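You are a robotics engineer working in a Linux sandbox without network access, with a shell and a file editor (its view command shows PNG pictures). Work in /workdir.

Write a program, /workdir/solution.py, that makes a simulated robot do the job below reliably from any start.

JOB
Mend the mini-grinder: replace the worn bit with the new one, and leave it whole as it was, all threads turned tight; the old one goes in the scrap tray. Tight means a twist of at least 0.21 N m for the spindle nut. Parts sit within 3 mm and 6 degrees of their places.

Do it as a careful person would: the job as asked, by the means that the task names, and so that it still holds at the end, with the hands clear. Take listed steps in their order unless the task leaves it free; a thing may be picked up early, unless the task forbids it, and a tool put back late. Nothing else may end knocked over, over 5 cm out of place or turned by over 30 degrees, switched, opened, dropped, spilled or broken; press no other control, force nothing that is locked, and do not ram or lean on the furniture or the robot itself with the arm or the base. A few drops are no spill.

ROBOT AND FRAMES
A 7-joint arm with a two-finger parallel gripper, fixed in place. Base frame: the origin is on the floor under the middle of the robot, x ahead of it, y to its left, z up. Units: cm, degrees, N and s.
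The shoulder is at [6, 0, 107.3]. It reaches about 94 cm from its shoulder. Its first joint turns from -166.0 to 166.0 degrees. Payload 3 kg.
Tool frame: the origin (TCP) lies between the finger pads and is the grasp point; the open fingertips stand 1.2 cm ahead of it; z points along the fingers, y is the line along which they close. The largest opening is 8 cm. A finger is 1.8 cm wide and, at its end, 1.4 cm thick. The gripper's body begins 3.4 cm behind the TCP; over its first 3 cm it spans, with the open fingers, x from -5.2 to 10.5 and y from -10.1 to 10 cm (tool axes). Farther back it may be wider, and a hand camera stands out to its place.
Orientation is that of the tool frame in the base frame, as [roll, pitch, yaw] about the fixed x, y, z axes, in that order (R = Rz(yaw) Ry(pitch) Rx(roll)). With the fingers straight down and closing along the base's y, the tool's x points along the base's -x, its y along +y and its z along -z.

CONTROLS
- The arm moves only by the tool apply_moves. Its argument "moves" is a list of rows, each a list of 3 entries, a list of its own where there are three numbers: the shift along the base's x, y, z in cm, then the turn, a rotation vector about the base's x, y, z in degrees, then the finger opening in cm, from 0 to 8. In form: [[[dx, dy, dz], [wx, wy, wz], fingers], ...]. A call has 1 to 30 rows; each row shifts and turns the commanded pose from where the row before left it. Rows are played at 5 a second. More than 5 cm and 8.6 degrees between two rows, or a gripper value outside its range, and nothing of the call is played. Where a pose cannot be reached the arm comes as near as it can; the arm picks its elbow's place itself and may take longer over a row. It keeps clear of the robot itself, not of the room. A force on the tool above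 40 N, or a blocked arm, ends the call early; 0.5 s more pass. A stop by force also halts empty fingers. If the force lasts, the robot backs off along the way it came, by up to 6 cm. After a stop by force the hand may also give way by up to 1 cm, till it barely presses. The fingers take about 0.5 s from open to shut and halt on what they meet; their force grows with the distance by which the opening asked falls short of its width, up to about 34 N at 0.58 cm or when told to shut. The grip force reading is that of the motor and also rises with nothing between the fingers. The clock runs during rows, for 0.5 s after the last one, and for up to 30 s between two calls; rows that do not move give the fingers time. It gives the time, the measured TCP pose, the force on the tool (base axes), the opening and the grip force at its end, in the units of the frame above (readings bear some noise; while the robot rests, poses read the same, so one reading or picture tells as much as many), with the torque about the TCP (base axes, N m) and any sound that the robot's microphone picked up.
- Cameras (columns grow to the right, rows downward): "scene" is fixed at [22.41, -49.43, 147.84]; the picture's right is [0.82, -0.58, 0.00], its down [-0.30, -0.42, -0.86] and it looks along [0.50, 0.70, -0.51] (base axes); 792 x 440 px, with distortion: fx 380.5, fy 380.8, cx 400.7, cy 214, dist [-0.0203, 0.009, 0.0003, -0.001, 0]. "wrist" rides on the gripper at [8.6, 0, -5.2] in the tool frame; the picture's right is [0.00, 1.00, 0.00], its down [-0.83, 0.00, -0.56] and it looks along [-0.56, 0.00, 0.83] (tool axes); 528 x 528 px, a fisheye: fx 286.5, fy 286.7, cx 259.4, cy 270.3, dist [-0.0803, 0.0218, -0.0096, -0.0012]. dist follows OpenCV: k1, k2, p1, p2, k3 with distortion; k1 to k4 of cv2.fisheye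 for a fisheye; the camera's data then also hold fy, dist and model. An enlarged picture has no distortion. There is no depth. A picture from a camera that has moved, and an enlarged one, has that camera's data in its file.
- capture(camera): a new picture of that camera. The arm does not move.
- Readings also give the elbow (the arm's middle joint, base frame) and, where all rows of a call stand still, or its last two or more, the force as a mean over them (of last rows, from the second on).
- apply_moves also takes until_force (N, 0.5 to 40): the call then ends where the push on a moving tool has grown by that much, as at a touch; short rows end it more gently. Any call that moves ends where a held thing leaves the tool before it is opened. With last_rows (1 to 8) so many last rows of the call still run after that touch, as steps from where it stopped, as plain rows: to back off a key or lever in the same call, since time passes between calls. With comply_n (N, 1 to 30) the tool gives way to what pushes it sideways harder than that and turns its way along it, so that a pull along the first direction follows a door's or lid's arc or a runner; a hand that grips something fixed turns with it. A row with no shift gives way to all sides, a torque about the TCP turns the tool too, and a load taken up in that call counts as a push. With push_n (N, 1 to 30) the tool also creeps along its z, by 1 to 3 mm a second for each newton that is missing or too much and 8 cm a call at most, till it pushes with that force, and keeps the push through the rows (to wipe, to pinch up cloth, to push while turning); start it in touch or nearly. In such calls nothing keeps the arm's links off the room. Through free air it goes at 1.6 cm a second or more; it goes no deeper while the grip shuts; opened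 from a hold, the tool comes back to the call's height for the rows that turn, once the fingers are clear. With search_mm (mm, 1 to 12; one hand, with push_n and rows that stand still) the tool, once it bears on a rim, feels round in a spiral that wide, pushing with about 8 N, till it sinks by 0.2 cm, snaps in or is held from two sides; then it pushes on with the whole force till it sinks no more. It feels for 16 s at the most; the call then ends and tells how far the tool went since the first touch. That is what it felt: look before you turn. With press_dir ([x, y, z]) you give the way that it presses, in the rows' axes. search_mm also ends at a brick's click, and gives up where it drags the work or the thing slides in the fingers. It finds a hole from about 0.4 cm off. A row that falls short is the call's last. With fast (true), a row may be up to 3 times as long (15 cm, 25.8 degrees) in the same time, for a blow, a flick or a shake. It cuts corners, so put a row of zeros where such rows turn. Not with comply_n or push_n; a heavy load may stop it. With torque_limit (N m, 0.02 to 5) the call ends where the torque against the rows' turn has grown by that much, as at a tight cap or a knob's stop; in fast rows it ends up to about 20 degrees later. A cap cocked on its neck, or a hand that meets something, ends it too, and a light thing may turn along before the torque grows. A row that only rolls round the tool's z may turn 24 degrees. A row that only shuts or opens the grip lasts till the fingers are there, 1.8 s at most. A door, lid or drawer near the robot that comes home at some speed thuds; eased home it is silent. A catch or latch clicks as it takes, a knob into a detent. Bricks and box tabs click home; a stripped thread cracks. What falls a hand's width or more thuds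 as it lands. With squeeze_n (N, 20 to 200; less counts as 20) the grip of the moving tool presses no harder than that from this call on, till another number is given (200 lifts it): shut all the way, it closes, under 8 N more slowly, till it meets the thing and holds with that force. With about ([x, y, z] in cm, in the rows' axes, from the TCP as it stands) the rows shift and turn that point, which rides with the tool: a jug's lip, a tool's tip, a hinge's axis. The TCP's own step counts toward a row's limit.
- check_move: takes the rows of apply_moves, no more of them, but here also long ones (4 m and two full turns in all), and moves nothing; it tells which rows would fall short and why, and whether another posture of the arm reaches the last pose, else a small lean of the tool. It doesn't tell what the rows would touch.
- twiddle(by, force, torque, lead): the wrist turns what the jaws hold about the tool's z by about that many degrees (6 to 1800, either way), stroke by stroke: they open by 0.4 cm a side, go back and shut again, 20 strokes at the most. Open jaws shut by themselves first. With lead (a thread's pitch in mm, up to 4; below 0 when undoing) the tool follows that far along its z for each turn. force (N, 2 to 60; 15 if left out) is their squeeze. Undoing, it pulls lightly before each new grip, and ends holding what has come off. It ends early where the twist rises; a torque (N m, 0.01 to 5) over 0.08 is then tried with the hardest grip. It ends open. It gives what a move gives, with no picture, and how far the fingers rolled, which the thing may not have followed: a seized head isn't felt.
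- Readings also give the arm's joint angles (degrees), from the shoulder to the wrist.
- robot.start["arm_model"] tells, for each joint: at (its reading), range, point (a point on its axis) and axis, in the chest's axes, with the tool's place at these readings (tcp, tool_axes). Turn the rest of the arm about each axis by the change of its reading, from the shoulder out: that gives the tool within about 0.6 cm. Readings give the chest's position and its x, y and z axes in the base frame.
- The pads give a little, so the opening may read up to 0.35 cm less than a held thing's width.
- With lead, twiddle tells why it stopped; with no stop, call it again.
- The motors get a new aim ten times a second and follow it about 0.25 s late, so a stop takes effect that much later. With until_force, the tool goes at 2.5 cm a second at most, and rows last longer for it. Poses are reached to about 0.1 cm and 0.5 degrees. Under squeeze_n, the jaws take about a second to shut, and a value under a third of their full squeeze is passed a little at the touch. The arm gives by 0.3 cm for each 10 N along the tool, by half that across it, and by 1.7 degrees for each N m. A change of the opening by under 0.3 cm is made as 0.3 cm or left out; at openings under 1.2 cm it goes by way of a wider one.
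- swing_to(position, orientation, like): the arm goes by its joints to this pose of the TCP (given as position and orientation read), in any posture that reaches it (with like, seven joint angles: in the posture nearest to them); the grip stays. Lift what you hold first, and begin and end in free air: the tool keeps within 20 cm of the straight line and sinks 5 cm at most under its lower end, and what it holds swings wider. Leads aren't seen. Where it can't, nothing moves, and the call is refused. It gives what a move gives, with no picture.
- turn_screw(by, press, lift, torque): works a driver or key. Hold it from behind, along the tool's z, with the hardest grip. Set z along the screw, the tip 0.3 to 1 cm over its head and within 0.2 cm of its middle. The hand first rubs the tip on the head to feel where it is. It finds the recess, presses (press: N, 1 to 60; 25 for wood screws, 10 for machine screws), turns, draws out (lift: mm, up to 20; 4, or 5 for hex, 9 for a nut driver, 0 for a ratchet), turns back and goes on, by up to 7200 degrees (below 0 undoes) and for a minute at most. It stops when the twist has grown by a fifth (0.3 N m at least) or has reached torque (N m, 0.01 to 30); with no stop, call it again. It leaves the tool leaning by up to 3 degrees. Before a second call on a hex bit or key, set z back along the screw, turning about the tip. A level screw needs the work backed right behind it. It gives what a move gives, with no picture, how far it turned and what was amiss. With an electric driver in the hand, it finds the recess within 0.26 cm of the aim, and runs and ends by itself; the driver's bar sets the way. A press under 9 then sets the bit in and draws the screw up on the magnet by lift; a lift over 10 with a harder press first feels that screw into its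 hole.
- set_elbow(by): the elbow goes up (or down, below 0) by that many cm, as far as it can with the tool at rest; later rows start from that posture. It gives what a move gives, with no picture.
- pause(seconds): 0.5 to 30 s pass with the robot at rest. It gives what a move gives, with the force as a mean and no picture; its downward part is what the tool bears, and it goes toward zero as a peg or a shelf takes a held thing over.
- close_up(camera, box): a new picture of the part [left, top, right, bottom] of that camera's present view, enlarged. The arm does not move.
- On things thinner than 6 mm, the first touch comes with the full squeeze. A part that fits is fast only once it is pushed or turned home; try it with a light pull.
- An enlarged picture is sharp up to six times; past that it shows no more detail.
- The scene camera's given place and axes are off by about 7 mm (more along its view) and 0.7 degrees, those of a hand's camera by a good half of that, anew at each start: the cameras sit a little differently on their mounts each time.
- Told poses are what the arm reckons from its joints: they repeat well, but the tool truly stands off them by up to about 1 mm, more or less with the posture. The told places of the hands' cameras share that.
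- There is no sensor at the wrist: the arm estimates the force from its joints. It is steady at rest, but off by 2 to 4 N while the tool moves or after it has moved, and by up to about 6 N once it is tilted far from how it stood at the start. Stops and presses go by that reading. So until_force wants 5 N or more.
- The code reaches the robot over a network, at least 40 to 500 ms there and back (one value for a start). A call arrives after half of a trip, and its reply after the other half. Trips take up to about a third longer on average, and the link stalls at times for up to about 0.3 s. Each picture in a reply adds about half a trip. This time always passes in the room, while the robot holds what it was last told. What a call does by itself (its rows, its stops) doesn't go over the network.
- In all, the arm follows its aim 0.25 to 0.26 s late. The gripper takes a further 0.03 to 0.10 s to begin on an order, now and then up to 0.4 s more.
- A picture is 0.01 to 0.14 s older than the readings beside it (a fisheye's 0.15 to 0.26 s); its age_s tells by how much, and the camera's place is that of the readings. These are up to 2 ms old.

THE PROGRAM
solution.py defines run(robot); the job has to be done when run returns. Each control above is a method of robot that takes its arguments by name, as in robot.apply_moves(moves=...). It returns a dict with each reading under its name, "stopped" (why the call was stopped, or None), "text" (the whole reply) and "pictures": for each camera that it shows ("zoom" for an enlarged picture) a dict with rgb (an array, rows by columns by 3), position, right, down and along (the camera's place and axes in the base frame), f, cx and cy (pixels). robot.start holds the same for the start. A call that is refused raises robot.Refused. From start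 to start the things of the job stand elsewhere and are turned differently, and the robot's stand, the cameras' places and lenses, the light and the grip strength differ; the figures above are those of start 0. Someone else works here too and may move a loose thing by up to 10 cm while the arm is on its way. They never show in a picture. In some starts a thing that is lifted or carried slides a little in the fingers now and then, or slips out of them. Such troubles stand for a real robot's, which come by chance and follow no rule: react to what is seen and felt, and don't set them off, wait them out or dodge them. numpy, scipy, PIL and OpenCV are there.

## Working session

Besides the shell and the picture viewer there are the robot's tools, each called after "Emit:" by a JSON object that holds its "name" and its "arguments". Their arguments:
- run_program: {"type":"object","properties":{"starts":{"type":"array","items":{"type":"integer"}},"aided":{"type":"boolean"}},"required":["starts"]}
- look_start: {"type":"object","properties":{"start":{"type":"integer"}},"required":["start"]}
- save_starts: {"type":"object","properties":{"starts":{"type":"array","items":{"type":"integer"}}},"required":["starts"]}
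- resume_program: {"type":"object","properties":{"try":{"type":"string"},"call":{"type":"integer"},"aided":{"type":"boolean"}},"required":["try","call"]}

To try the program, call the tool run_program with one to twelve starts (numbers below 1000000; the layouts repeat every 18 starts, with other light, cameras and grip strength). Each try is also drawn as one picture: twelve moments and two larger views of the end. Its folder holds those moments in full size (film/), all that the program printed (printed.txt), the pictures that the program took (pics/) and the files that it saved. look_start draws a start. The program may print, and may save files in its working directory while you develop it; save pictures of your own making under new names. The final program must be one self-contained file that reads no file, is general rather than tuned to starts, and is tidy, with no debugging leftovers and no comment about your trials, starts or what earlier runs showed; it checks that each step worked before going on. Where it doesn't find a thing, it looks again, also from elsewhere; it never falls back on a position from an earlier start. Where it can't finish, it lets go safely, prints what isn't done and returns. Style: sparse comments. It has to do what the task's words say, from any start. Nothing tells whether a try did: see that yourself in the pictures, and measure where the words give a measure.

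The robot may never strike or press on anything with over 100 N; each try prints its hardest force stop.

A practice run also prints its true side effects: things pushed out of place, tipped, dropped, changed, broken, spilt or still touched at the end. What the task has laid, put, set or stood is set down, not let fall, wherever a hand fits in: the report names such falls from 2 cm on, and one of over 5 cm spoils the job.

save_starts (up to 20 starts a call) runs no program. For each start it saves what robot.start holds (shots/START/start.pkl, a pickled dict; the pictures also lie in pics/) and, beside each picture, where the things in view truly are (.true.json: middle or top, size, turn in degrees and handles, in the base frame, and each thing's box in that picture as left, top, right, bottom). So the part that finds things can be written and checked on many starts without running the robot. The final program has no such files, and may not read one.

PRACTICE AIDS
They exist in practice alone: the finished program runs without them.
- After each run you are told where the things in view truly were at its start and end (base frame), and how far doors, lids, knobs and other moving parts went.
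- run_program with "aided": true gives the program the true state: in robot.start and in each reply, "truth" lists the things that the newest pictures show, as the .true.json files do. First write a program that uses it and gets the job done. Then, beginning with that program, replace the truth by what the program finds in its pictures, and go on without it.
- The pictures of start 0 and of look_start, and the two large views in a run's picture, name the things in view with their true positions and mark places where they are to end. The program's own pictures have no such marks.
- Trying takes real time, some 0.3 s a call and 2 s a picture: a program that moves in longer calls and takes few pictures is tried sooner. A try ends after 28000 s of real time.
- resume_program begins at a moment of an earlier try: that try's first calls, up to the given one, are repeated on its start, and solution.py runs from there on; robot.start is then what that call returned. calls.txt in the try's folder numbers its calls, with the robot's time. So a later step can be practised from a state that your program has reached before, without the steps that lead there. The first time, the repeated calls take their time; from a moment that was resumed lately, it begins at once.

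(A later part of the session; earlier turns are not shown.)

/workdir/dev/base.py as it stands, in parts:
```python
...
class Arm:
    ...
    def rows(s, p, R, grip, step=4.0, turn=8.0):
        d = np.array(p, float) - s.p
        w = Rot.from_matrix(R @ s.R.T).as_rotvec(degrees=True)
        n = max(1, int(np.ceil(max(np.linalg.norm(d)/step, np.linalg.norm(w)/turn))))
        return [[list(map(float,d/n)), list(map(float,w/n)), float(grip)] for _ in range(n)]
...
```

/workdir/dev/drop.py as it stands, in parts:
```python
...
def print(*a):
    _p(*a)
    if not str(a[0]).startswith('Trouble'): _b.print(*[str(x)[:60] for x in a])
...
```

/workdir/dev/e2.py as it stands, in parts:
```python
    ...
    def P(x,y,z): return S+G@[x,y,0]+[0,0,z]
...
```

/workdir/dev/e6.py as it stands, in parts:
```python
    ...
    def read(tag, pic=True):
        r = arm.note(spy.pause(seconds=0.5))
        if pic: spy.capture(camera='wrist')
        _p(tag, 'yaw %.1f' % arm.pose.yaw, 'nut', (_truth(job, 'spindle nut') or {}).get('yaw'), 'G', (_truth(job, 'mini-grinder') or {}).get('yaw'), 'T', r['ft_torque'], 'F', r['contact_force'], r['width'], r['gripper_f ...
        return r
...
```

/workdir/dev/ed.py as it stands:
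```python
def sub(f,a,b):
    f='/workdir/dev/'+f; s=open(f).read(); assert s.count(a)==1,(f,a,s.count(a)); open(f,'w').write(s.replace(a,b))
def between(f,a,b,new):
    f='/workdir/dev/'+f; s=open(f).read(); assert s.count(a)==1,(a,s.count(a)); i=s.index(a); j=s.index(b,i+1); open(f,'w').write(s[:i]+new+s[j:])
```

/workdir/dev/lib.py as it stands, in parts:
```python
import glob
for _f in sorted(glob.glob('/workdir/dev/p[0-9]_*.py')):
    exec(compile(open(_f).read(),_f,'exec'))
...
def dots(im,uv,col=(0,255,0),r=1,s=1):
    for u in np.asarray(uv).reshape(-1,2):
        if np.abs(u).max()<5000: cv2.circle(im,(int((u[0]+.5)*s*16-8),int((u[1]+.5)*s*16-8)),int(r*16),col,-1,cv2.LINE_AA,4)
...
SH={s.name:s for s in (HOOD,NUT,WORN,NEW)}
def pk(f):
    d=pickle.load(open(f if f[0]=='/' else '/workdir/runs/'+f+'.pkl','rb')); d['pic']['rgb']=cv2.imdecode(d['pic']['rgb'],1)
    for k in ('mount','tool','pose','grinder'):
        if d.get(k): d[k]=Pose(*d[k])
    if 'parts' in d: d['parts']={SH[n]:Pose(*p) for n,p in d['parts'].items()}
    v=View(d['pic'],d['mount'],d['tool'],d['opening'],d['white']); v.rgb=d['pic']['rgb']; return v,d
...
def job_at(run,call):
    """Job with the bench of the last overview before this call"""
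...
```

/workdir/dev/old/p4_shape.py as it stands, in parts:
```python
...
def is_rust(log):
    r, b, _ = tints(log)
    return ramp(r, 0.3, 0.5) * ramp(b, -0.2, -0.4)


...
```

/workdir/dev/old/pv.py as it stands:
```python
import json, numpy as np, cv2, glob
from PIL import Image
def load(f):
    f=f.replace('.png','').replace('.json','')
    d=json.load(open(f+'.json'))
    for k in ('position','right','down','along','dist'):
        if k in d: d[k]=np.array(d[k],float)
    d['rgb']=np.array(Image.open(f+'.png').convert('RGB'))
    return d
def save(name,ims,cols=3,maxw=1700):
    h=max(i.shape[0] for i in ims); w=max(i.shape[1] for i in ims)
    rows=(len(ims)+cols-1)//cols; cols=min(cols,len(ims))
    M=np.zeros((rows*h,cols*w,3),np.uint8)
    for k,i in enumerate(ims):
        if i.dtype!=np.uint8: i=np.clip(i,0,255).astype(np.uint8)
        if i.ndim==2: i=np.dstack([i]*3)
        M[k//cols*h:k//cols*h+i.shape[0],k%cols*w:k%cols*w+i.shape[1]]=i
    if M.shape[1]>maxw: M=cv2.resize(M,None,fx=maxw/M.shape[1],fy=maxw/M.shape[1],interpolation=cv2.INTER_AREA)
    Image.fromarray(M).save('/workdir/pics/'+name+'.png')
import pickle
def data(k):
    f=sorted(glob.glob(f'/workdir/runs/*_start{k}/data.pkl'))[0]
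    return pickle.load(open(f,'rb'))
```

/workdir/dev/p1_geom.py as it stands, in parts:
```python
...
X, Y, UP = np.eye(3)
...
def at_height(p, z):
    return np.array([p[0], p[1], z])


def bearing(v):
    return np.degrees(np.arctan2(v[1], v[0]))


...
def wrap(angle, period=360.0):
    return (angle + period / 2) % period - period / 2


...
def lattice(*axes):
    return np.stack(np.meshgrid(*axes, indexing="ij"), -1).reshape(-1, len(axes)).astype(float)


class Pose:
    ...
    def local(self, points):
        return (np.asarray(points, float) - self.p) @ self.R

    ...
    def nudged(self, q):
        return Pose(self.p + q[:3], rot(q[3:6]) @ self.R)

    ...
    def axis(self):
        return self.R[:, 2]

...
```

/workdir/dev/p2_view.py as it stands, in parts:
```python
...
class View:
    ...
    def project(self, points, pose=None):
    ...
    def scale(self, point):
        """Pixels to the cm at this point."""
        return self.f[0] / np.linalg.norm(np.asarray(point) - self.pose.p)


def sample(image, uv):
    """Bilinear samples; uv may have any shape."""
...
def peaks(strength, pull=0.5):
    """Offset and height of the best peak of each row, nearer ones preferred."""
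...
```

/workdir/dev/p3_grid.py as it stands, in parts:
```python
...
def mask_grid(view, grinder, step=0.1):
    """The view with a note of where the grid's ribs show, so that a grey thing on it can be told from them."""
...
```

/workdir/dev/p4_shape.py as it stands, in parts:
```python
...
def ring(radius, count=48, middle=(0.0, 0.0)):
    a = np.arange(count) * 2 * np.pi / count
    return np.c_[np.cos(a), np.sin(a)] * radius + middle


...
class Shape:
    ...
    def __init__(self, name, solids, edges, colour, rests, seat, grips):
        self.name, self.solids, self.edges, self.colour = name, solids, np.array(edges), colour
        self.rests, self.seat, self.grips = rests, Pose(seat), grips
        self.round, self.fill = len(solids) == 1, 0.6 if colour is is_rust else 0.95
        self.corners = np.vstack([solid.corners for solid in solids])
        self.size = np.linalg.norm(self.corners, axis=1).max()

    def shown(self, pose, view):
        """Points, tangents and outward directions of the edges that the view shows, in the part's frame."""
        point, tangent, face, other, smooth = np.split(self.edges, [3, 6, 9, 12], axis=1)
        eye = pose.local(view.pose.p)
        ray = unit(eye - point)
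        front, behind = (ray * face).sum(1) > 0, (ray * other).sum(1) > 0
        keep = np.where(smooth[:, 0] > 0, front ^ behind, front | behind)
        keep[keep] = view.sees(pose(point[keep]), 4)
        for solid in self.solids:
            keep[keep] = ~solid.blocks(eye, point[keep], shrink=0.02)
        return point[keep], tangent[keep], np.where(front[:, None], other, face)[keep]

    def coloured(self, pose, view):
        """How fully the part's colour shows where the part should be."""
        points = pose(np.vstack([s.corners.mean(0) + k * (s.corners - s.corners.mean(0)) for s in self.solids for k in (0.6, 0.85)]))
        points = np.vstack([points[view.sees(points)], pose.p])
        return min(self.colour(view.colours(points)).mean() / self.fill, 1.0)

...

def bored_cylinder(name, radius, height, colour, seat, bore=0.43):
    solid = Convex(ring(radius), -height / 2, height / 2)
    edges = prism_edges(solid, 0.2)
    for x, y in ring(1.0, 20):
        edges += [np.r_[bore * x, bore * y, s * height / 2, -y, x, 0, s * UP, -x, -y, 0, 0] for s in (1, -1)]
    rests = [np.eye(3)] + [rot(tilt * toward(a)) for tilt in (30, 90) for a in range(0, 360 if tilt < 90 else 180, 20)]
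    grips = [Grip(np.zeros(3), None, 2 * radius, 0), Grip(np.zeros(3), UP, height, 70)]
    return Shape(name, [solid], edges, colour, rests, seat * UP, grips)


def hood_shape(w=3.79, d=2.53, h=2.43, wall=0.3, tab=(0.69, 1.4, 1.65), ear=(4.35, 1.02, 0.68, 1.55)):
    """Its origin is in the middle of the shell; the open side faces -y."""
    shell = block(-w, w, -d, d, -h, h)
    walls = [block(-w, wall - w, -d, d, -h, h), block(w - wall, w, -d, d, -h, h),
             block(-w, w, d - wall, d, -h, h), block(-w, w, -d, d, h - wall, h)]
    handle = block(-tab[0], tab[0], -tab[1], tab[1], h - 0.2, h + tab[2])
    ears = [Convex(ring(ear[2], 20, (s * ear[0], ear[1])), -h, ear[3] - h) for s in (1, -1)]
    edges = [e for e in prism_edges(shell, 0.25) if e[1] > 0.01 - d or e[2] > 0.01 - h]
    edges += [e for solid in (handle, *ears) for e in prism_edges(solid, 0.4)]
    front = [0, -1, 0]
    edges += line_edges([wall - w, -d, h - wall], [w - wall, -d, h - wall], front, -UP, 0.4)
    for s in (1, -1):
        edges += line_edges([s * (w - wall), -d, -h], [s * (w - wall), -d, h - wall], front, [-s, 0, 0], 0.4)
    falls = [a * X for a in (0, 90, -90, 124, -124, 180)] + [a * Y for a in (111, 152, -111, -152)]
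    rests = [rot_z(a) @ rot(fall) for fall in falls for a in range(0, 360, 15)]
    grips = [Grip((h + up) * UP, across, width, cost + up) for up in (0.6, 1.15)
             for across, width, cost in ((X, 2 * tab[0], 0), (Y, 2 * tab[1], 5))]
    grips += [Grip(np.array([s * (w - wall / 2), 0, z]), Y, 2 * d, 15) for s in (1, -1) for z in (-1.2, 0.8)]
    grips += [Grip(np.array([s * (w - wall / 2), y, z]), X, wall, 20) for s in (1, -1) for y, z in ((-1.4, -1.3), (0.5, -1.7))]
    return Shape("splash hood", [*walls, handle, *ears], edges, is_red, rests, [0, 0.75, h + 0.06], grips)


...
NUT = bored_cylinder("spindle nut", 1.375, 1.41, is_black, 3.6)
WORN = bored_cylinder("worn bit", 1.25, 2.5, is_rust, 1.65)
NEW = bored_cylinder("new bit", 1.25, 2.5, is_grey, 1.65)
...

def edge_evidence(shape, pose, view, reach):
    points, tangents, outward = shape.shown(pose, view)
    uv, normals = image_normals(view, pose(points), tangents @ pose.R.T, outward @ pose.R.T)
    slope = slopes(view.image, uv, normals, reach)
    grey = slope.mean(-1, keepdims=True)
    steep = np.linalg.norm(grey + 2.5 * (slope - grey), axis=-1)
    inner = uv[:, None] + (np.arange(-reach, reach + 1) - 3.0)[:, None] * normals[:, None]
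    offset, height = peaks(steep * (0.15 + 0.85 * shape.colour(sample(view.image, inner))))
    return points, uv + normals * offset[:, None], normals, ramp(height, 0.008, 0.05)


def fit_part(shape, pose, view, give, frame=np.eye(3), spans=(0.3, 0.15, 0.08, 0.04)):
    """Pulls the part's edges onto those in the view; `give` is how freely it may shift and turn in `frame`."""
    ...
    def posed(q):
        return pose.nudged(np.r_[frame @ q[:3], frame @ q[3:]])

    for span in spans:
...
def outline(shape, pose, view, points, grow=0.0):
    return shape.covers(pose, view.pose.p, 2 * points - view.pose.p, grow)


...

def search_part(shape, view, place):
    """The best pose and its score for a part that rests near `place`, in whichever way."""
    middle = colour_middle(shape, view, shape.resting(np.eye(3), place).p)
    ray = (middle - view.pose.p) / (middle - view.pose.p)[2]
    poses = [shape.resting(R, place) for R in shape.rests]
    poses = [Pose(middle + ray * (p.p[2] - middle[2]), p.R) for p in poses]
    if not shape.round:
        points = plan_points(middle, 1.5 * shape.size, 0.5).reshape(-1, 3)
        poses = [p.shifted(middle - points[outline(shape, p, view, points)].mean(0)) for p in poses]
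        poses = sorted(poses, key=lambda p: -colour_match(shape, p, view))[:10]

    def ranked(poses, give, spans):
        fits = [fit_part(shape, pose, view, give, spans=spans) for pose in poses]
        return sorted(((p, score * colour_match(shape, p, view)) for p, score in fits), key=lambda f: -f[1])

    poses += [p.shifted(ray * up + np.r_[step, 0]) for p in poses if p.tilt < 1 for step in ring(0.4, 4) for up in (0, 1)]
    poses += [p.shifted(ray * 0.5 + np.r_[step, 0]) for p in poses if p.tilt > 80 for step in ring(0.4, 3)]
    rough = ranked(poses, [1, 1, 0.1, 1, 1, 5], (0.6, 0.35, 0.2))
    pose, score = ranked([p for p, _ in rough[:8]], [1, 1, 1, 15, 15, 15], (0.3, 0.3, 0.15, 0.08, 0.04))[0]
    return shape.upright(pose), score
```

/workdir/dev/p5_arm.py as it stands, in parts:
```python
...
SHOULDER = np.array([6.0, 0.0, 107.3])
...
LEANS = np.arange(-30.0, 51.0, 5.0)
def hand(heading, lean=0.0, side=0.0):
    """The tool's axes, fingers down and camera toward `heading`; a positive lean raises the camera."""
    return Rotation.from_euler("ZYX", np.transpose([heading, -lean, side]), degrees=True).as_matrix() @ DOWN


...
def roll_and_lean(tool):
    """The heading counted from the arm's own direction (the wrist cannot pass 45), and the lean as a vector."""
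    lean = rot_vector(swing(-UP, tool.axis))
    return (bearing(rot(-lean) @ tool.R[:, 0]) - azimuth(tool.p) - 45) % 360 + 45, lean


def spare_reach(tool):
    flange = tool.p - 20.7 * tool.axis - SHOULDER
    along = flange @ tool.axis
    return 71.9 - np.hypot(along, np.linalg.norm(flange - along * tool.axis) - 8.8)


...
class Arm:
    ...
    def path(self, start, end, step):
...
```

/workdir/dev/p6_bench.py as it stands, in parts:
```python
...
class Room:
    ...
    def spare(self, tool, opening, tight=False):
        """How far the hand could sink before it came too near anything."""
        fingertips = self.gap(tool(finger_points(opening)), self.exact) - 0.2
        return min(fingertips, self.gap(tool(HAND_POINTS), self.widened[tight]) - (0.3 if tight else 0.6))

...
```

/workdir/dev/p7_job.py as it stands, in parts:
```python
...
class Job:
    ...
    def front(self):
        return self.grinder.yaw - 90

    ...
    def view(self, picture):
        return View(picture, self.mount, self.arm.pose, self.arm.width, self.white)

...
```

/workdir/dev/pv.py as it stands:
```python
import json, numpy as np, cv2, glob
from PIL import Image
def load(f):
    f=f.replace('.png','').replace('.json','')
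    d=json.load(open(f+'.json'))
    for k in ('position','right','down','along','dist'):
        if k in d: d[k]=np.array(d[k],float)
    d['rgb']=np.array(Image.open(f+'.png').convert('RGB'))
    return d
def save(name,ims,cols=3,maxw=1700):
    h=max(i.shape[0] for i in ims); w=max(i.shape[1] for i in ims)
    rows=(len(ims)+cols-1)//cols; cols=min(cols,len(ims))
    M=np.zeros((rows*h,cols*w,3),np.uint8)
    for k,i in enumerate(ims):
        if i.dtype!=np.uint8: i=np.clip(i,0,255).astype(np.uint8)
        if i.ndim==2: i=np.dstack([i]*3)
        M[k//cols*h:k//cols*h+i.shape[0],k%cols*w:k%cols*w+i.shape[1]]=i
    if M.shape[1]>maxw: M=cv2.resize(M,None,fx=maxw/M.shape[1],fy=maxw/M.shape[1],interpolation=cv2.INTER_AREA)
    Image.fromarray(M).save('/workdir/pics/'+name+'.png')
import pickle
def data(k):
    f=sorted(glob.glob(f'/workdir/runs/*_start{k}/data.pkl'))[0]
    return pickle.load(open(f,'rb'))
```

View /workdir/pics/m.png

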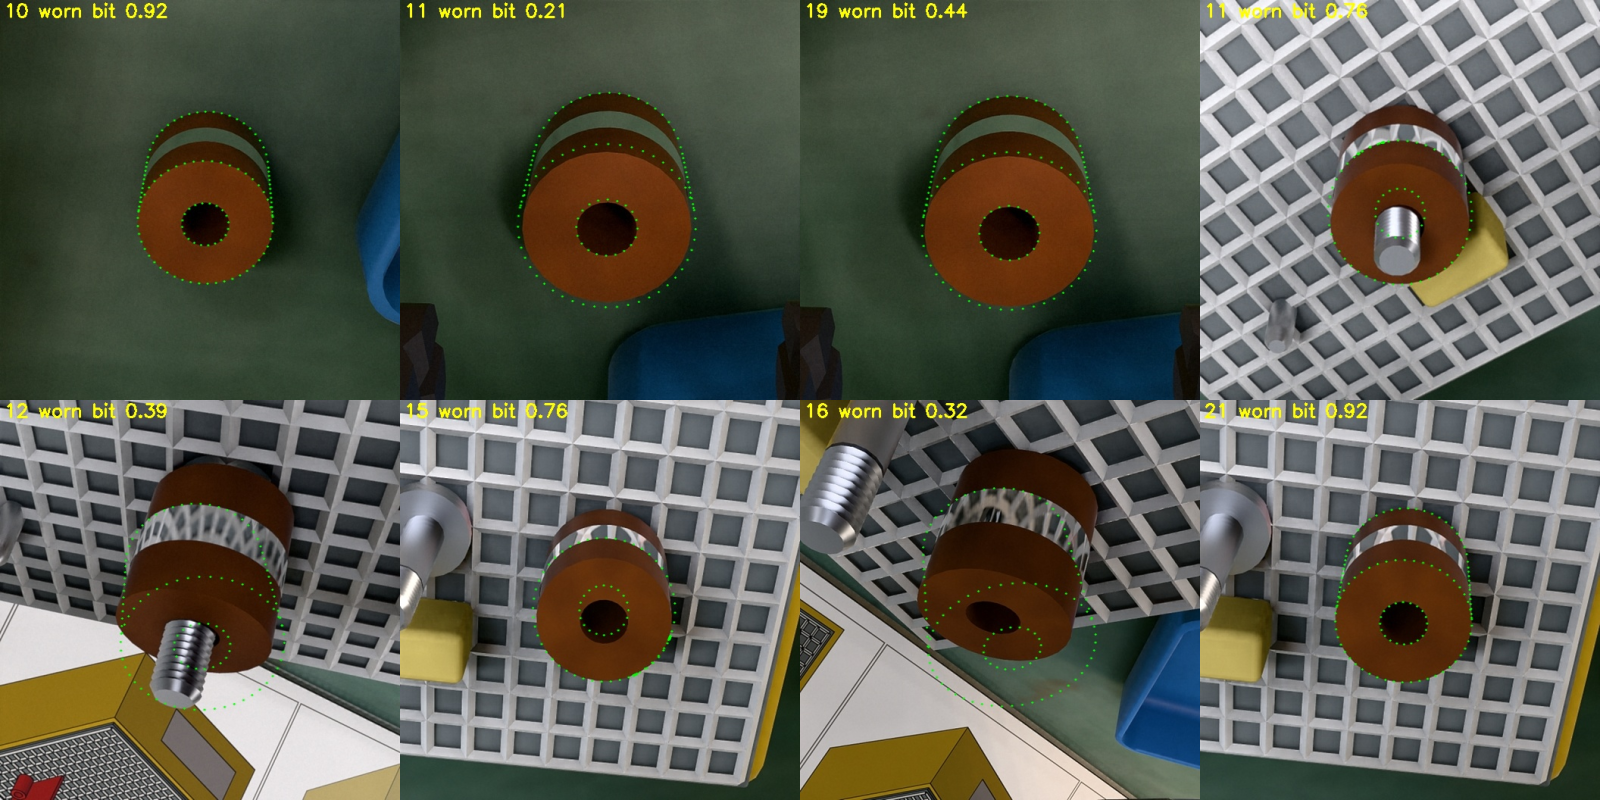

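```bash
cd /workdir/dev; cat > /tmp/e.py <<'EOF'
import sys; sys.path.insert(0,'/workdir/dev')
from ed import *
sub('p4_shape.py','def bored_cylinder(name, radius, height, colour, seat, bore=0.43):','def bored_cylinder(name, radius, height, colour, seat, bore=0.43, band=0.0):')
sub('p4_shape.py','''    rests = [np.eye(3)] +''','''    for x, y in ring(1.0, 40) if band else ():
        edges += [np.r_[radius * x, radius * y, s * band / 2, -y, x, 0, x, y, 0, -s * UP, 0] for s in (1, -1)]
    rests = [np.eye(3)] +''')
sub('p4_shape.py','is_rust, 1.65)','is_rust, 1.65, band=0.7)')
EOF
python3 /tmp/e.py; cat > t21.py <<'EOF'
from lib import *
import sys
from multiprocessing import Pool
fs=sorted(glob.glob('/workdir/runs/02[13]_*/fit*.pkl')+glob.glob('/workdir/runs/018_*/fit*.pkl'))
OLD=bored_cylinder("worn bit", 1.25, 2.5, is_rust, 1.65)
B={b:bored_cylinder("worn bit", 1.25, 2.5, is_rust, 1.65,band=b) for b in (.6,.7,.8)}
def f(fn):
    d=pickle.load(open(fn,'rb'))
    if d['name']!='worn bit': return
    v,d=pk(fn); T=[t for t in d['truth'] or [] if t['name']=='worn bit']
    if not T: return
    T=T[0]; c=np.array(T['centre'])
    if np.linalg.norm(d['pose'].p-c)>2: return
    out=[]
    for S in (OLD,*B.values()):
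        if d['tag']=='search':
            G=d['grinder']; z=G.p[2] if c[2]>79 else G.p[2]-7.5
            p,s=search_part(S,v,at_height(d['pose'].p,z))
        else:
            p0=Pose(c+[.1,-.1,.2],d['pose'].R if d['score']>.6 or 20<T['tilt']<160 else None)
            p,s=fit_part(S,p0,v,(0.5, 0.5, 0.5, 5, 5, 5),p0.R); s*=S.coloured(p,v)
        out.append((np.linalg.norm(p.p-c-[0,0,.1]),s))
    return fn[14:-4],d['tag'],np.array(out)
with Pool(8) as P: R=[r for r in P.map(f,fs) if r]
for tag in ('see','search'):
    A=np.array([r[2] for r in R if r[1]==tag]); print(tag,len(A),'err',A[...,0].mean(0),'bad',(A[...,0]>.45).sum(0),'score',A[...,1].mean(0),'min',A[...,1].min(0))
for r in R:
    if r[2][2,0]>.45 or r[2][2,1]<.55: print(r[0],r[1],r[2].round(2).tolist())
EOF
nproc; time python3 t21.py
```

```text
2
see 105 err [0.16  0.195 0.181 0.194] bad [4 7 7 7] score [0.813 0.666 0.813 0.74 ] min [0.133 0.079 0.135 0.083]
search 26 err [0.548 0.849 0.61  0.736] bad [11 17 13 17] score [0.791 0.741 0.796 0.753] min [0.595 0.491 0.56  0.503]
018_start0/fit009 see [[0.11, 0.64], [0.1, 0.4], [0.13, 0.55], [0.13, 0.67]]
018_start11/fit010 search [[0.18, 0.84], [0.11, 0.82], [0.64, 0.78], [0.71, 0.78]]
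021_start37/fit018 see [[1.02, 0.34], [0.84, 0.43], [0.83, 0.42], [0.97, 0.46]]
021_start38/fit008 see [[0.09, 0.69], [0.07, 0.56], [0.11, 0.52], [0.07, 0.73]]
021_start38/fit010 search [[1.34, 0.65], [1.83, 0.72], [1.35, 0.72], [1.75, 0.7]]
021_start45/fit015 see [[0.46, 0.31], [0.83, 0.19], [0.86, 0.18], [0.86, 0.16]]
021_start45/fit016 see [[0.12, 0.9], [0.07, 0.71], [0.26, 0.37], [0.21, 0.48]]
021_start49/fit013 search [[1.59, 0.67], [1.33, 0.69], [2.09, 0.69], [2.0, 0.69]]
021_start53/fit010 search [[1.78, 0.64], [1.42, 0.64], [2.13, 0.65], [2.18, 0.64]]
023_start63/fit010 search [[0.49, 0.68], [2.11, 0.67], [2.15, 0.66], [0.1, 0.9]]
023_start64/fit021 search [[0.53, 0.62], [1.49, 0.51], [0.52, 0.6], [0.81, 0.5]]
023_start64/fit023 see [[0.05, 0.13], [0.05, 0.08], [0.06, 0.13], [0.05, 0.08]]
023_start64/fit028 see [[0.06, 0.49], [0.04, 0.32], [0.03, 0.54], [0.23, 0.4]]
023_start64/fit029 see [[0.05, 0.42], [0.05, 0.23], [0.05, 0.42], [0.06, 0.26]]
023_start64/fit030 search [[1.47, 0.6], [1.46, 0.56], [0.58, 0.56], [0.76, 0.57]]
023_start64/fit032 search [[1.54, 0.59], [1.55, 0.51], [0.61, 0.57], [0.82, 0.53]]
023_start65/fit011 see [[0.26, 0.34], [0.84, 0.23], [0.55, 0.25], [0.47, 0.44]]
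023_start65/fit013 see [[0.71, 0.23], [1.42, 0.25], [1.42, 0.22], [1.41, 0.21]]
023_start65/fit016 search [[0.25, 0.95], [0.15, 0.93], [0.83, 0.76], [0.84, 0.76]]
023_start65/fit017 see [[0.49, 0.26], [1.46, 0.21], [1.33, 0.21], [1.4, 0.22]]
023_start65/fit018 search [[0.82, 0.74], [0.82, 0.78], [0.82, 0.78], [0.82, 0.78]]
023_start65/fit019 see [[0.21, 0.53], [1.22, 0.23], [1.1, 0.21], [0.31, 0.44]]
023_start66/fit009 see [[0.37, 0.29], [0.68, 0.32], [0.72, 0.37], [0.73, 0.38]]
023_start67/fit017 search [[0.04, 0.84], [0.87, 0.8], [0.67, 0.79], [0.05, 0.84]]
023_start69/fit018 search [[0.75, 0.75], [0.78, 0.78], [0.78, 0.77], [0.09, 0.91]]
023_start69/fit021 search [[0.16, 0.93], [0.12, 0.88], [0.84, 0.79], [0.84, 0.77]]
real	0m57.360s
user	1m36.708s
sys	0m0.439s
```

```bash
cd /workdir/dev; cat > /tmp/e.py <<'EOF'
import sys; sys.path.insert(0,'/workdir/dev')
from ed import *
sub('p4_shape.py','''"""Points, tangents and outward directions of the edges that the view shows, in the part's frame."""''','''"""Points, tangents and outward directions of the edges that the view shows, and which lie within the outline."""''')
sub('p4_shape.py','''np.where(front[:, None], other, face)[keep]
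''','''np.where(front[:, None], other, face)[keep], (front & behind)[keep]
''')
sub('p4_shape.py','points, tangents, outward = shape.shown','points, tangents, outward, within = shape.shown')
between('p4_shape.py','    inner = uv[:, None]','    return points, uv + normals','''    inner, outer = (shape.colour(sample(view.image, uv[:, None] + (np.arange(-reach, reach + 1) + side)[:, None] * normals[:, None]))
                    for side in (-3.0, 3.0))
    if shape.banded:
        inner = inner * np.where(within[:, None], outer, 1.0)
    offset, height = peaks(steep * (FLOOR + (1 - FLOOR) * inner))
''')
sub('p4_shape.py','''        self.round, self.fill =''','''        self.banded = colour is is_rust
        self.round, self.fill =''')
sub('p4_shape.py','def edge_evidence','FLOOR = 0.15\ndef edge_evidence')
EOF
cp p4_shape.py /tmp/p4_before.py; python3 /tmp/e.py; cat > t21.py <<'EOF'
from lib import *
import lib,sys
from multiprocessing import Pool
fs=sorted(glob.glob('/workdir/runs/02[13]_*/fit*.pkl')+glob.glob('/workdir/runs/018_*/fit*.pkl'))
def mk(band,banded):
    s=bored_cylinder("worn bit", 1.25, 2.5, is_rust, 1.65,band=band); s.banded=banded; return s
V=[(mk(0,False),.15),(mk(0,True),.15),(mk(0,True),.03),(mk(.7,True),.03)]
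def f(fn):
    d=pickle.load(open(fn,'rb'))
    if d['name']!='worn bit': return
    v,d=pk(fn); T=[t for t in d['truth'] or [] if t['name']=='worn bit']
    if not T: return
    T=T[0]; c=np.array(T['centre'])
    if np.linalg.norm(d['pose'].p-c)>2: return
    out=[]
    for S,fl in V:
        lib.FLOOR=fl
        if d['tag']=='search':
            G=d['grinder']; z=G.p[2] if c[2]>79 else G.p[2]-7.5
            p,s=search_part(S,v,at_height(c,z))
        else:
            p0=Pose(c+[.1,-.1,.2],d['pose'].R if d['score']>.6 or 20<T['tilt']<160 else None)
            p,s=fit_part(S,p0,v,(0.5, 0.5, 0.5, 5, 5, 5),p0.R); s*=S.coloured(p,v)
        out.append((np.linalg.norm(p.p-c-[0,0,.1]),s))
    return fn[14:-4],d['tag'],np.array(out)
with Pool(2) as P: R=[r for r in P.map(f,fs) if r]
for tag in ('see','search'):
    A=np.array([r[2] for r in R if r[1]==tag]); print(tag,len(A),'err',A[...,0].mean(0),'bad',(A[...,0]>.45).sum(0),'score',A[...,1].mean(0),'min',A[...,1].min(0))
for r in R:
    if r[2][2,0]>.45 or r[2][2,1]<.55: print(r[0],r[1],r[2].round(2).tolist())
EOF
time python3 t21.py
```

```text
see 105 err [0.16  0.174 0.182 0.189] bad [4 5 6 7] score [0.813 0.809 0.641 0.586] min [0.133 0.133 0.03  0.032]
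search 26 err [0.39  0.53  0.742 0.744] bad [ 9 13 15 24] score [0.812 0.777 0.641 0.609] min [0.582 0.597 0.405 0.37 ]
018_start10/fit010 see [[0.17, 0.64], [0.17, 0.64], [0.18, 0.44], [0.17, 0.41]]
018_start11/fit008 see [[0.06, 0.66], [0.06, 0.64], [0.06, 0.55], [0.06, 0.54]]
021_start37/fit018 see [[1.02, 0.34], [1.0, 0.33], [0.14, 0.51], [0.14, 0.49]]
021_start37/fit020 search [[0.41, 0.75], [0.42, 0.73], [1.24, 0.63], [1.19, 0.61]]
021_start38/fit008 see [[0.09, 0.69], [0.05, 0.7], [0.06, 0.53], [0.16, 0.27]]
021_start38/fit010 search [[0.39, 0.75], [1.23, 0.7], [1.2, 0.69], [1.2, 0.66]]
021_start41/fit011 see [[0.18, 0.69], [0.18, 0.68], [0.19, 0.55], [0.17, 0.56]]
021_start45/fit016 see [[0.12, 0.9], [0.09, 0.78], [0.08, 0.52], [0.22, 0.22]]
021_start49/fit011 see [[0.08, 0.66], [0.1, 0.66], [0.09, 0.55], [0.06, 0.43]]
021_start49/fit013 search [[0.07, 0.88], [0.31, 0.7], [1.44, 0.67], [1.41, 0.62]]
021_start49/fit014 see [[0.14, 0.75], [0.15, 0.76], [0.15, 0.51], [0.11, 0.43]]
021_start53/fit008 see [[0.13, 0.63], [0.11, 0.61], [0.14, 0.49], [0.13, 0.43]]
021_start53/fit010 search [[0.11, 0.92], [1.65, 0.67], [1.34, 0.6], [1.12, 0.56]]
023_start62/fit016 search [[0.39, 0.74], [0.39, 0.76], [1.21, 0.64], [1.14, 0.6]]
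023_start62/fit019 see [[0.19, 0.66], [0.22, 0.78], [0.21, 0.53], [0.23, 0.68]]
023_start63/fit008 see [[0.17, 0.59], [0.3, 0.54], [0.08, 0.5], [0.08, 0.49]]
023_start63/fit010 search [[0.5, 0.69], [0.36, 0.67], [1.82, 0.65], [1.13, 0.56]]
023_start63/fit012 see [[0.13, 0.77], [0.13, 0.77], [0.14, 0.52], [0.14, 0.5]]
023_start64/fit019 search [[1.58, 0.61], [0.66, 0.6], [3.17, 0.4], [0.54, 0.37]]
023_start64/fit020 see [[0.1, 0.53], [0.1, 0.53], [0.08, 0.53], [0.1, 0.37]]
023_start64/fit021 search [[1.43, 0.61], [0.47, 0.6], [2.37, 0.41], [0.47, 0.38]]
023_start64/fit022 see [[0.06, 0.77], [0.06, 0.77], [0.06, 0.54], [0.17, 0.26]]
023_start64/fit023 see [[0.05, 0.13], [0.05, 0.13], [0.12, 0.03], [0.09, 0.03]]
023_start64/fit024 see [[0.07, 0.85], [0.07, 0.85], [0.06, 0.41], [0.06, 0.34]]
023_start64/fit026 search [[0.15, 0.73], [0.15, 0.73], [0.2, 0.48], [0.08, 0.45]]
023_start64/fit028 see [[0.06, 0.49], [0.06, 0.49], [0.11, 0.22], [0.09, 0.18]]
023_start64/fit029 see [[0.05, 0.42], [0.05, 0.42], [0.13, 0.16], [0.11, 0.11]]
023_start64/fit030 search [[0.5, 0.63], [0.5, 0.63], [0.56, 0.45], [0.54, 0.42]]
023_start64/fit031 see [[0.16, 0.58], [0.16, 0.58], [1.0, 0.28], [0.6, 0.19]]
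023_start64/fit032 search [[0.62, 0.58], [1.57, 0.6], [0.6, 0.42], [0.59, 0.4]]
023_start65/fit011 see [[0.26, 0.34], [0.83, 0.2], [0.83, 0.21], [1.06, 0.17]]
023_start65/fit013 see [[0.71, 0.23], [0.91, 0.2], [0.65, 0.3], [0.88, 0.2]]
023_start65/fit015 see [[0.14, 0.77], [0.09, 0.91], [0.98, 0.19], [1.01, 0.16]]
023_start65/fit017 see [[0.49, 0.26], [0.72, 0.19], [0.65, 0.16], [1.07, 0.17]]
023_start65/fit018 search [[0.09, 0.92], [0.84, 0.75], [0.5, 0.7], [0.76, 0.69]]
023_start65/fit019 see [[0.21, 0.53], [0.9, 0.17], [0.67, 0.23], [1.22, 0.18]]
023_start65/fit021 see [[0.12, 0.93], [0.12, 0.88], [0.25, 0.49], [0.1, 0.57]]
023_start67/fit008 see [[0.11, 0.71], [0.11, 0.66], [0.11, 0.52], [0.11, 0.51]]
023_start67/fit011 search [[0.11, 0.86], [0.82, 0.78], [0.62, 0.64], [0.68, 0.66]]
023_start67/fit012 see [[0.05, 0.86], [0.05, 0.86], [0.22, 0.19], [0.06, 0.44]]
023_start67/fit014 search [[0.05, 0.86], [0.81, 0.77], [0.64, 0.65], [0.67, 0.65]]
023_start67/fit015 see [[0.07, 0.79], [0.07, 0.79], [0.07, 0.52], [0.07, 0.52]]
023_start67/fit017 search [[0.04, 0.83], [0.7, 0.79], [0.75, 0.63], [0.65, 0.65]]
023_start67/fit018 see [[0.05, 0.67], [0.05, 0.65], [0.06, 0.49], [0.05, 0.5]]
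023_start67/fit020 see [[0.11, 0.76], [0.11, 0.76], [0.12, 0.55], [0.11, 0.51]]
023_start68/fit010 see [[0.06, 0.98], [0.06, 0.98], [0.26, 0.37], [0.06, 0.77]]
023_start69/fit012 see [[0.16, 0.64], [0.16, 0.68], [0.17, 0.55], [0.15, 0.56]]
023_start69/fit021 search [[0.8, 0.75], [0.18, 0.9], [0.8, 0.64], [0.77, 0.67]]
real	0m55.805s
user	1m35.748s
sys	0m0.443s
```

```bash
cd /workdir/dev; cp /tmp/p4_before.py p4_shape.py; cat > t22.py <<'EOF'
from lib import *
OLD=bored_cylinder("worn bit", 1.25, 2.5, is_rust, 1.65)
ims=[]
for fn in ('023_start65/fit011','023_start69/fit015'):
    v,d=pk(fn); c=np.array([t for t in d['truth'] if t['name']=='worn bit'][0]['centre'])
    p=Pose(c+[0,0,.15])
    reach=round(.3*v.scale(p.p)); print(reach)
    pts,uv,n,w=edge_evidence(OLD,p,v,reach)
    im=v.rgb.copy(); dots(im,v.project(p(pts)),(0,255,0),1); dots(im,uv[w>.5],(255,255,0),1.5); dots(im,uv[w<=.5],(255,0,255),1.5)
    ims+=[im,np.repeat(is_rust(v.image)[...,None]*255,3,2)]
save('m',ims,4,1700)
EOF
python3 t22.py
```

```text
24
20
```

View /workdir/pics/m.png

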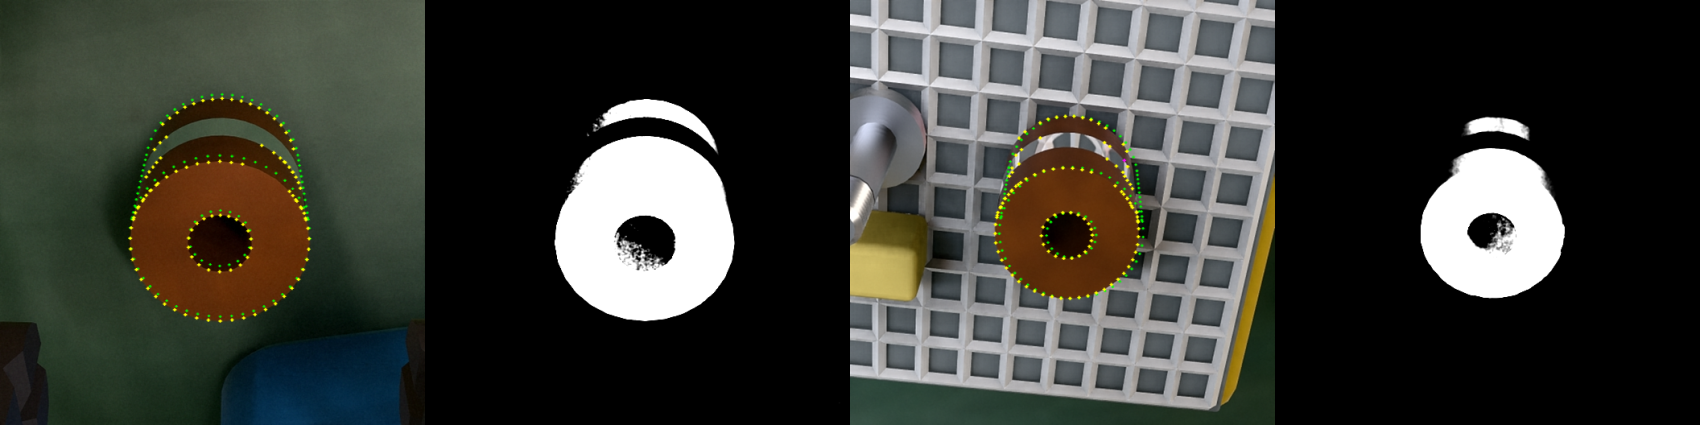

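```bash
cd /workdir/dev; cat > t22.py <<'EOF'
from lib import *
OLD=bored_cylinder("worn bit", 1.25, 2.5, is_rust, 1.65)
ims=[]
v,d=pk('023_start65/fit011'); c=np.array([t for t in d['truth'] if t['name']=='worn bit'][0]['centre'])
for spans in ((.3,),(.3,.15),(.3,.15,.08),(.3,.15,.08,.04),(.15,.08,.04)):
    p,s=fit_part(OLD,Pose([56.7,56.05,74.38]),v,(.5,.5,.5,5,5,5),spans=spans); print(spans,p.p-c,p.tilt,s,OLD.coloured(p,v))
    pts,uv,n,w=edge_evidence(OLD,p,v,12)
    im=v.rgb.copy(); dots(im,v.project(p(pts)),(0,255,0),1); dots(im,uv[w>.5],(255,255,0),1.5); dots(im,uv[w<=.5],(255,0,255),1.5)
    ims+=[im[80:450,120:420]]
save('m',ims,5,1700)
EOF
python3 t22.py
```

```text
(0.3,) [ 0.155 -0.532  1.41 ] 2.0697031163069295 0.778761088848114 1.0
(0.3, 0.15) [ 0.069 -0.203  0.776] 1.927450726881415 0.2993629276752472 1.0
(0.3, 0.15, 0.08) [ 0.038 -0.113  0.558] 0.9218597459884096 0.517231822013855 1.0
(0.3, 0.15, 0.08, 0.04) [ 0.014 -0.051  0.444] 1.272728094141522 0.26889777183532715 1.0
(0.15, 0.08, 0.04) [-0.02   0.087  0.119] 0.377875429927379 0.9513605237007141 1.0
```

View /workdir/pics/m.png

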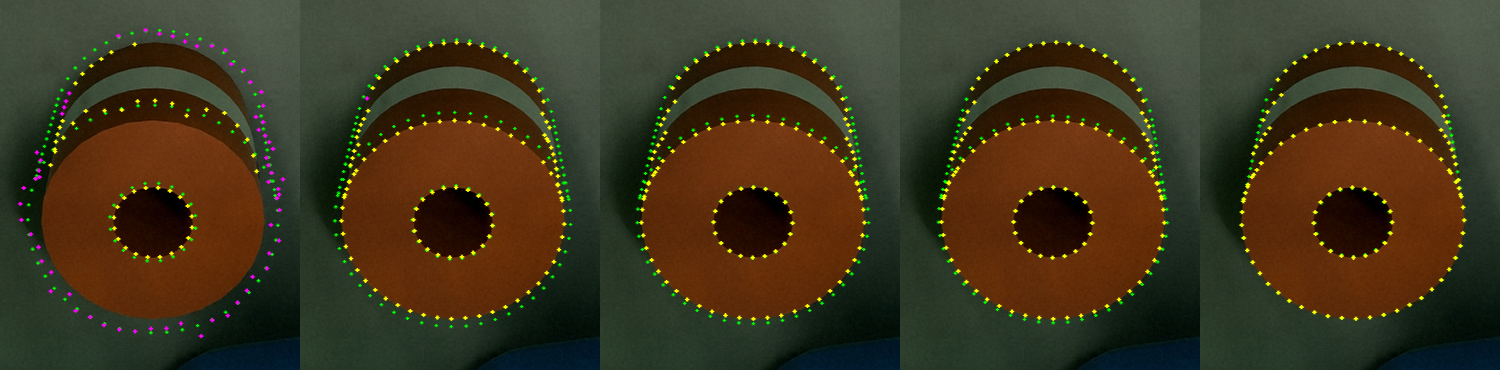

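```bash
cd /workdir/dev; cat > /tmp/e.py <<'EOF'
import sys; sys.path.insert(0,'/workdir/dev')
from ed import *
sub('p4_shape.py','''        return pose.nudged(np.r_[frame @ q[:3], frame @ q[3:]])
''','''        turn = frame @ q[3:]
        return pose.nudged(np.r_[frame @ q[:3], turn - shape.round * (turn @ pose.axis) * pose.axis])
''')
EOF
python3 /tmp/e.py; sed -i 's/^V=.*/V=[(mk(0,False),.15),(mk(.65,True),.15),(mk(0.7,True),.15),(mk(.75,True),.15)]/' t21.py; time python3 t21.py
```

```text
see 105 err [0.147 0.151 0.142 0.151] bad [1 2 2 2] score [0.85  0.793 0.857 0.841] min [0.126 0.083 0.123 0.137]
search 26 err [0.346 0.603 0.523 0.564] bad [ 6 10 10 10] score [0.807 0.784 0.801 0.798] min [0.59  0.529 0.563 0.561]
018_start0/fit009 see [[0.14, 0.61], [0.14, 0.58], [0.14, 0.53], [0.15, 0.54]]
021_start37/fit018 see [[0.94, 0.43], [1.0, 0.45], [1.01, 0.46], [1.01, 0.47]]
021_start37/fit020 search [[0.44, 0.74], [1.33, 0.7], [1.32, 0.69], [1.33, 0.7]]
021_start38/fit010 search [[0.44, 0.74], [1.45, 0.7], [1.46, 0.7], [1.42, 0.69]]
021_start49/fit013 search [[0.45, 0.7], [1.74, 0.68], [1.74, 0.68], [1.74, 0.68]]
021_start53/fit010 search [[1.98, 0.65], [2.13, 0.62], [2.13, 0.63], [2.12, 0.63]]
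023_start62/fit016 search [[0.44, 0.77], [1.31, 0.72], [1.31, 0.72], [1.31, 0.72]]
023_start63/fit010 search [[0.57, 0.68], [1.87, 0.65], [1.84, 0.66], [1.87, 0.65]]
023_start64/fit019 search [[1.57, 0.62], [1.58, 0.56], [0.57, 0.56], [1.55, 0.57]]
023_start64/fit021 search [[0.49, 0.62], [0.59, 0.54], [0.49, 0.59], [0.56, 0.57]]
023_start64/fit023 see [[0.03, 0.13], [0.06, 0.08], [0.03, 0.12], [0.02, 0.14]]
023_start64/fit029 see [[0.08, 0.44], [0.06, 0.27], [0.07, 0.42], [0.1, 0.45]]
023_start64/fit030 search [[0.68, 0.61], [0.65, 0.53], [0.67, 0.58], [0.66, 0.59]]
023_start64/fit031 see [[0.17, 0.61], [0.13, 0.53], [0.22, 0.39], [0.35, 0.33]]
023_start64/fit032 search [[0.7, 0.59], [1.68, 0.53], [0.68, 0.56], [0.69, 0.56]]
023_start66/fit009 see [[0.37, 0.28], [0.72, 0.33], [0.74, 0.4], [0.74, 0.4]]
real	0m53.084s
user	1m31.822s
sys	0m0.366s
```

```bash
cd /workdir/dev; cat > /tmp/e.py <<'EOF'
import sys; sys.path.insert(0,'/workdir/dev')
from ed import *
sub('p4_shape.py',', band=0.0):','):')
sub('p4_shape.py','''    for x, y in ring(1.0, 40) if band else ():
        edges += [np.r_[radius * x, radius * y, s * band / 2, -y, x, 0, x, y, 0, -s * UP, 0] for s in (1, -1)]
''','')
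sub('p4_shape.py',', band=0.7)',')')
EOF
python3 /tmp/e.py; cat > t23.py <<'EOF'
from lib import *
import lib,sys,inspect as I
from multiprocessing import Pool
src=open('p4_shape.py').read(); src=src[src.index('def search_part'):]
def variant(*pairs):
    s=src
    for a,b in pairs:
        assert a in s,a; s=s.replace(a,b)
    g=dict(vars(lib)); exec(s,g); return g['search_part']
FIN='ranked([p for p, _ in rough[:8]], [1, 1, 1, 15, 15, 15], (0.3, 0.3, 0.15, 0.08, 0.04))[0]'
TWO='max((ranked([p for p, _ in rough[:8]], [1, 1, 1, 15, 15, 15], sp)[0] for sp in ((0.3, 0.3, 0.15, 0.08, 0.04),(0.15,0.15,0.08,0.04))),key=lambda f:f[1])'
V=[search_part,variant((FIN,TWO)),variant((FIN,TWO),('(0.6, 0.35, 0.2)','(0.6, 0.35, 0.2, 0.12)'))]
fs=sorted(glob.glob('/workdir/runs/02[13]_*/fit*.pkl')+glob.glob('/workdir/runs/018_*/fit*.pkl'))
def f(fn):
    d=pickle.load(open(fn,'rb'))
    if d['tag']!='search' or d['name']=='splash hood': return
    S=SH[d['name']]; v,d=pk(fn); T=[t for t in d['truth'] or [] if t['name']==S.name]
    if not T: return
    c=np.array(T[0]['centre']); G=d['grinder']
    if np.linalg.norm(d['pose'].p-c)>2: return
    z=G.p[2] if c[2]>79 else G.p[2]-7.5
    if S is NEW and c[2]>79: v=mask_grid(v,G)
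    out=[]
    for sp in V:
        p,s=sp(S,v,at_height(c,z)); out.append((np.linalg.norm(p.p-c-[0,0,.1]),s))
    return fn[14:-4],S.name,np.array(out)
with Pool(2) as P: R=[r for r in P.map(f,fs) if r]
for tag in set(r[1] for r in R):
    A=np.array([r[2] for r in R if r[1]==tag]); print(tag,len(A),'err',A[...,0].mean(0),'bad',(A[...,0]>.45).sum(0),'score',A[...,1].mean(0),'min',A[...,1].min(0))
for r in R:
    if r[2][2,0]>.45 or r[2][2,1]<.6: print(r[0],r[1],r[2].round(2).tolist())
EOF
time python3 t23.py
```

```text
new bit 45 err [0.122 0.122 0.122] bad [0 0 0] score [0.915 0.915 0.916] min [0.704 0.704 0.703]
spindle nut 24 err [0.209 0.255 0.254] bad [1 2 2] score [0.782 0.787 0.789] min [0.607 0.628 0.636]
worn bit 26 err [0.346 0.318 0.277] bad [6 6 6] score [0.807 0.808 0.809] min [0.59  0.59  0.585]
021_start37/fit050 spindle nut [[0.2, 0.61], [1.22, 0.65], [1.21, 0.64]]
021_start43/fit007 spindle nut [[0.56, 0.67], [0.65, 0.73], [0.64, 0.75]]
021_start53/fit010 worn bit [[1.98, 0.65], [0.49, 0.65], [0.49, 0.68]]
023_start63/fit010 worn bit [[0.57, 0.68], [0.51, 0.69], [0.54, 0.7]]
023_start64/fit019 worn bit [[1.57, 0.62], [1.57, 0.62], [0.59, 0.58]]
023_start64/fit021 worn bit [[0.49, 0.62], [0.49, 0.62], [0.49, 0.62]]
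023_start64/fit030 worn bit [[0.68, 0.61], [0.68, 0.61], [1.47, 0.61]]
023_start64/fit032 worn bit [[0.7, 0.59], [1.59, 0.59], [0.7, 0.59]]
real	2m25.107s
user	4m19.739s
sys	0m0.547s
```

```bash
cd /workdir/dev; cat > t24.py <<'EOF'
from lib import *
v,d=pk('023_start68/fit013'); p=d['pose']; j=job_at('023_start68',139); G=j.grinder
print(G.local(p.p),p.axis@G.R, np.linalg.norm((p.p-SHOULDER)[:2]))
room=j.room(NEW); base=bearing(p.axis)
heading, lean, side = lattice(base + np.arange(0, 360, 6), LEANS, (0, -8, 8, -16, 16,-24,24,-32,32)).T
axes=hand(heading,lean,side); rows=[]
for gi,grip in enumerate(NEW.grips):
    cosine=np.abs(axes[:,:,1]@p.axis).clip(max=1); skew=np.degrees(np.arcsin(cosine) if grip.across is None else np.arccos(cosine))
    for i in np.flatnonzero(skew<33):
        for depth in (.9,1.25,1.55):
            t=Pose(p.p-depth*axes[i,:,2],axes[i]); op=grip.width+1.6+.03*skew[i]
            rows.append((gi,wrap(heading[i]-j.front),lean[i],side[i],skew[i],depth,spare_reach(t),room.spare(t,op,True),roll_and_lean(t)[0]))
R=np.array(rows); ok=(R[:,8]>85)&(R[:,8]<368)
m=np.minimum(R[:,6]-.7,R[:,7]); R=R[ok][np.argsort(-m[ok])]; print(R[:14].round(1))
EOF
python3 t24.py
```

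```text
[11.242  7.648 -6.301] [-0.737 -0.676  0.006] 81.11190102456295
[[  0.  126.5  -5.   24.    7.4   1.6   0.5  -0.6 331.4]
 [  0.  102.5 -10.   16.   31.4   1.6   0.7  -0.7 307. ]
 [  0.  138.5   0.   24.    5.6   1.6   0.3  -0.7 344.5]
 [  0.  132.5   0.   24.    0.1   1.6   1.2  -0.7 338.5]
 [  0.  108.5 -15.   24.   27.7   1.6   0.4  -0.7 311.3]
 [  0.  108.5 -10.   16.   25.7   1.6   0.   -0.5 313. ]
 [  0.  150.5   5.   24.   18.6   1.6   0.2  -0.8 357.5]
 [  0.  144.5   5.   24.   13.1   1.6   1.1  -0.8 351.5]
 [  0.  108.5 -10.   16.   25.7   1.2  -0.   -0.8 312.9]
 [  0.  138.5   0.   16.    5.9   1.6   0.   -0.8 344.3]
 [  0.  132.5   0.   16.    0.1   1.6   0.6  -0.8 338.3]
 [  0.  120.5 -10.   24.   14.9   1.6  -0.1  -0.3 324.4]
 [  0.  150.5  10.   32.   20.7   1.6   1.1  -0.9 359.5]
 [  0.  120.5 -10.   24.   14.9   1.2  -0.2  -0.6 324.3]]
```

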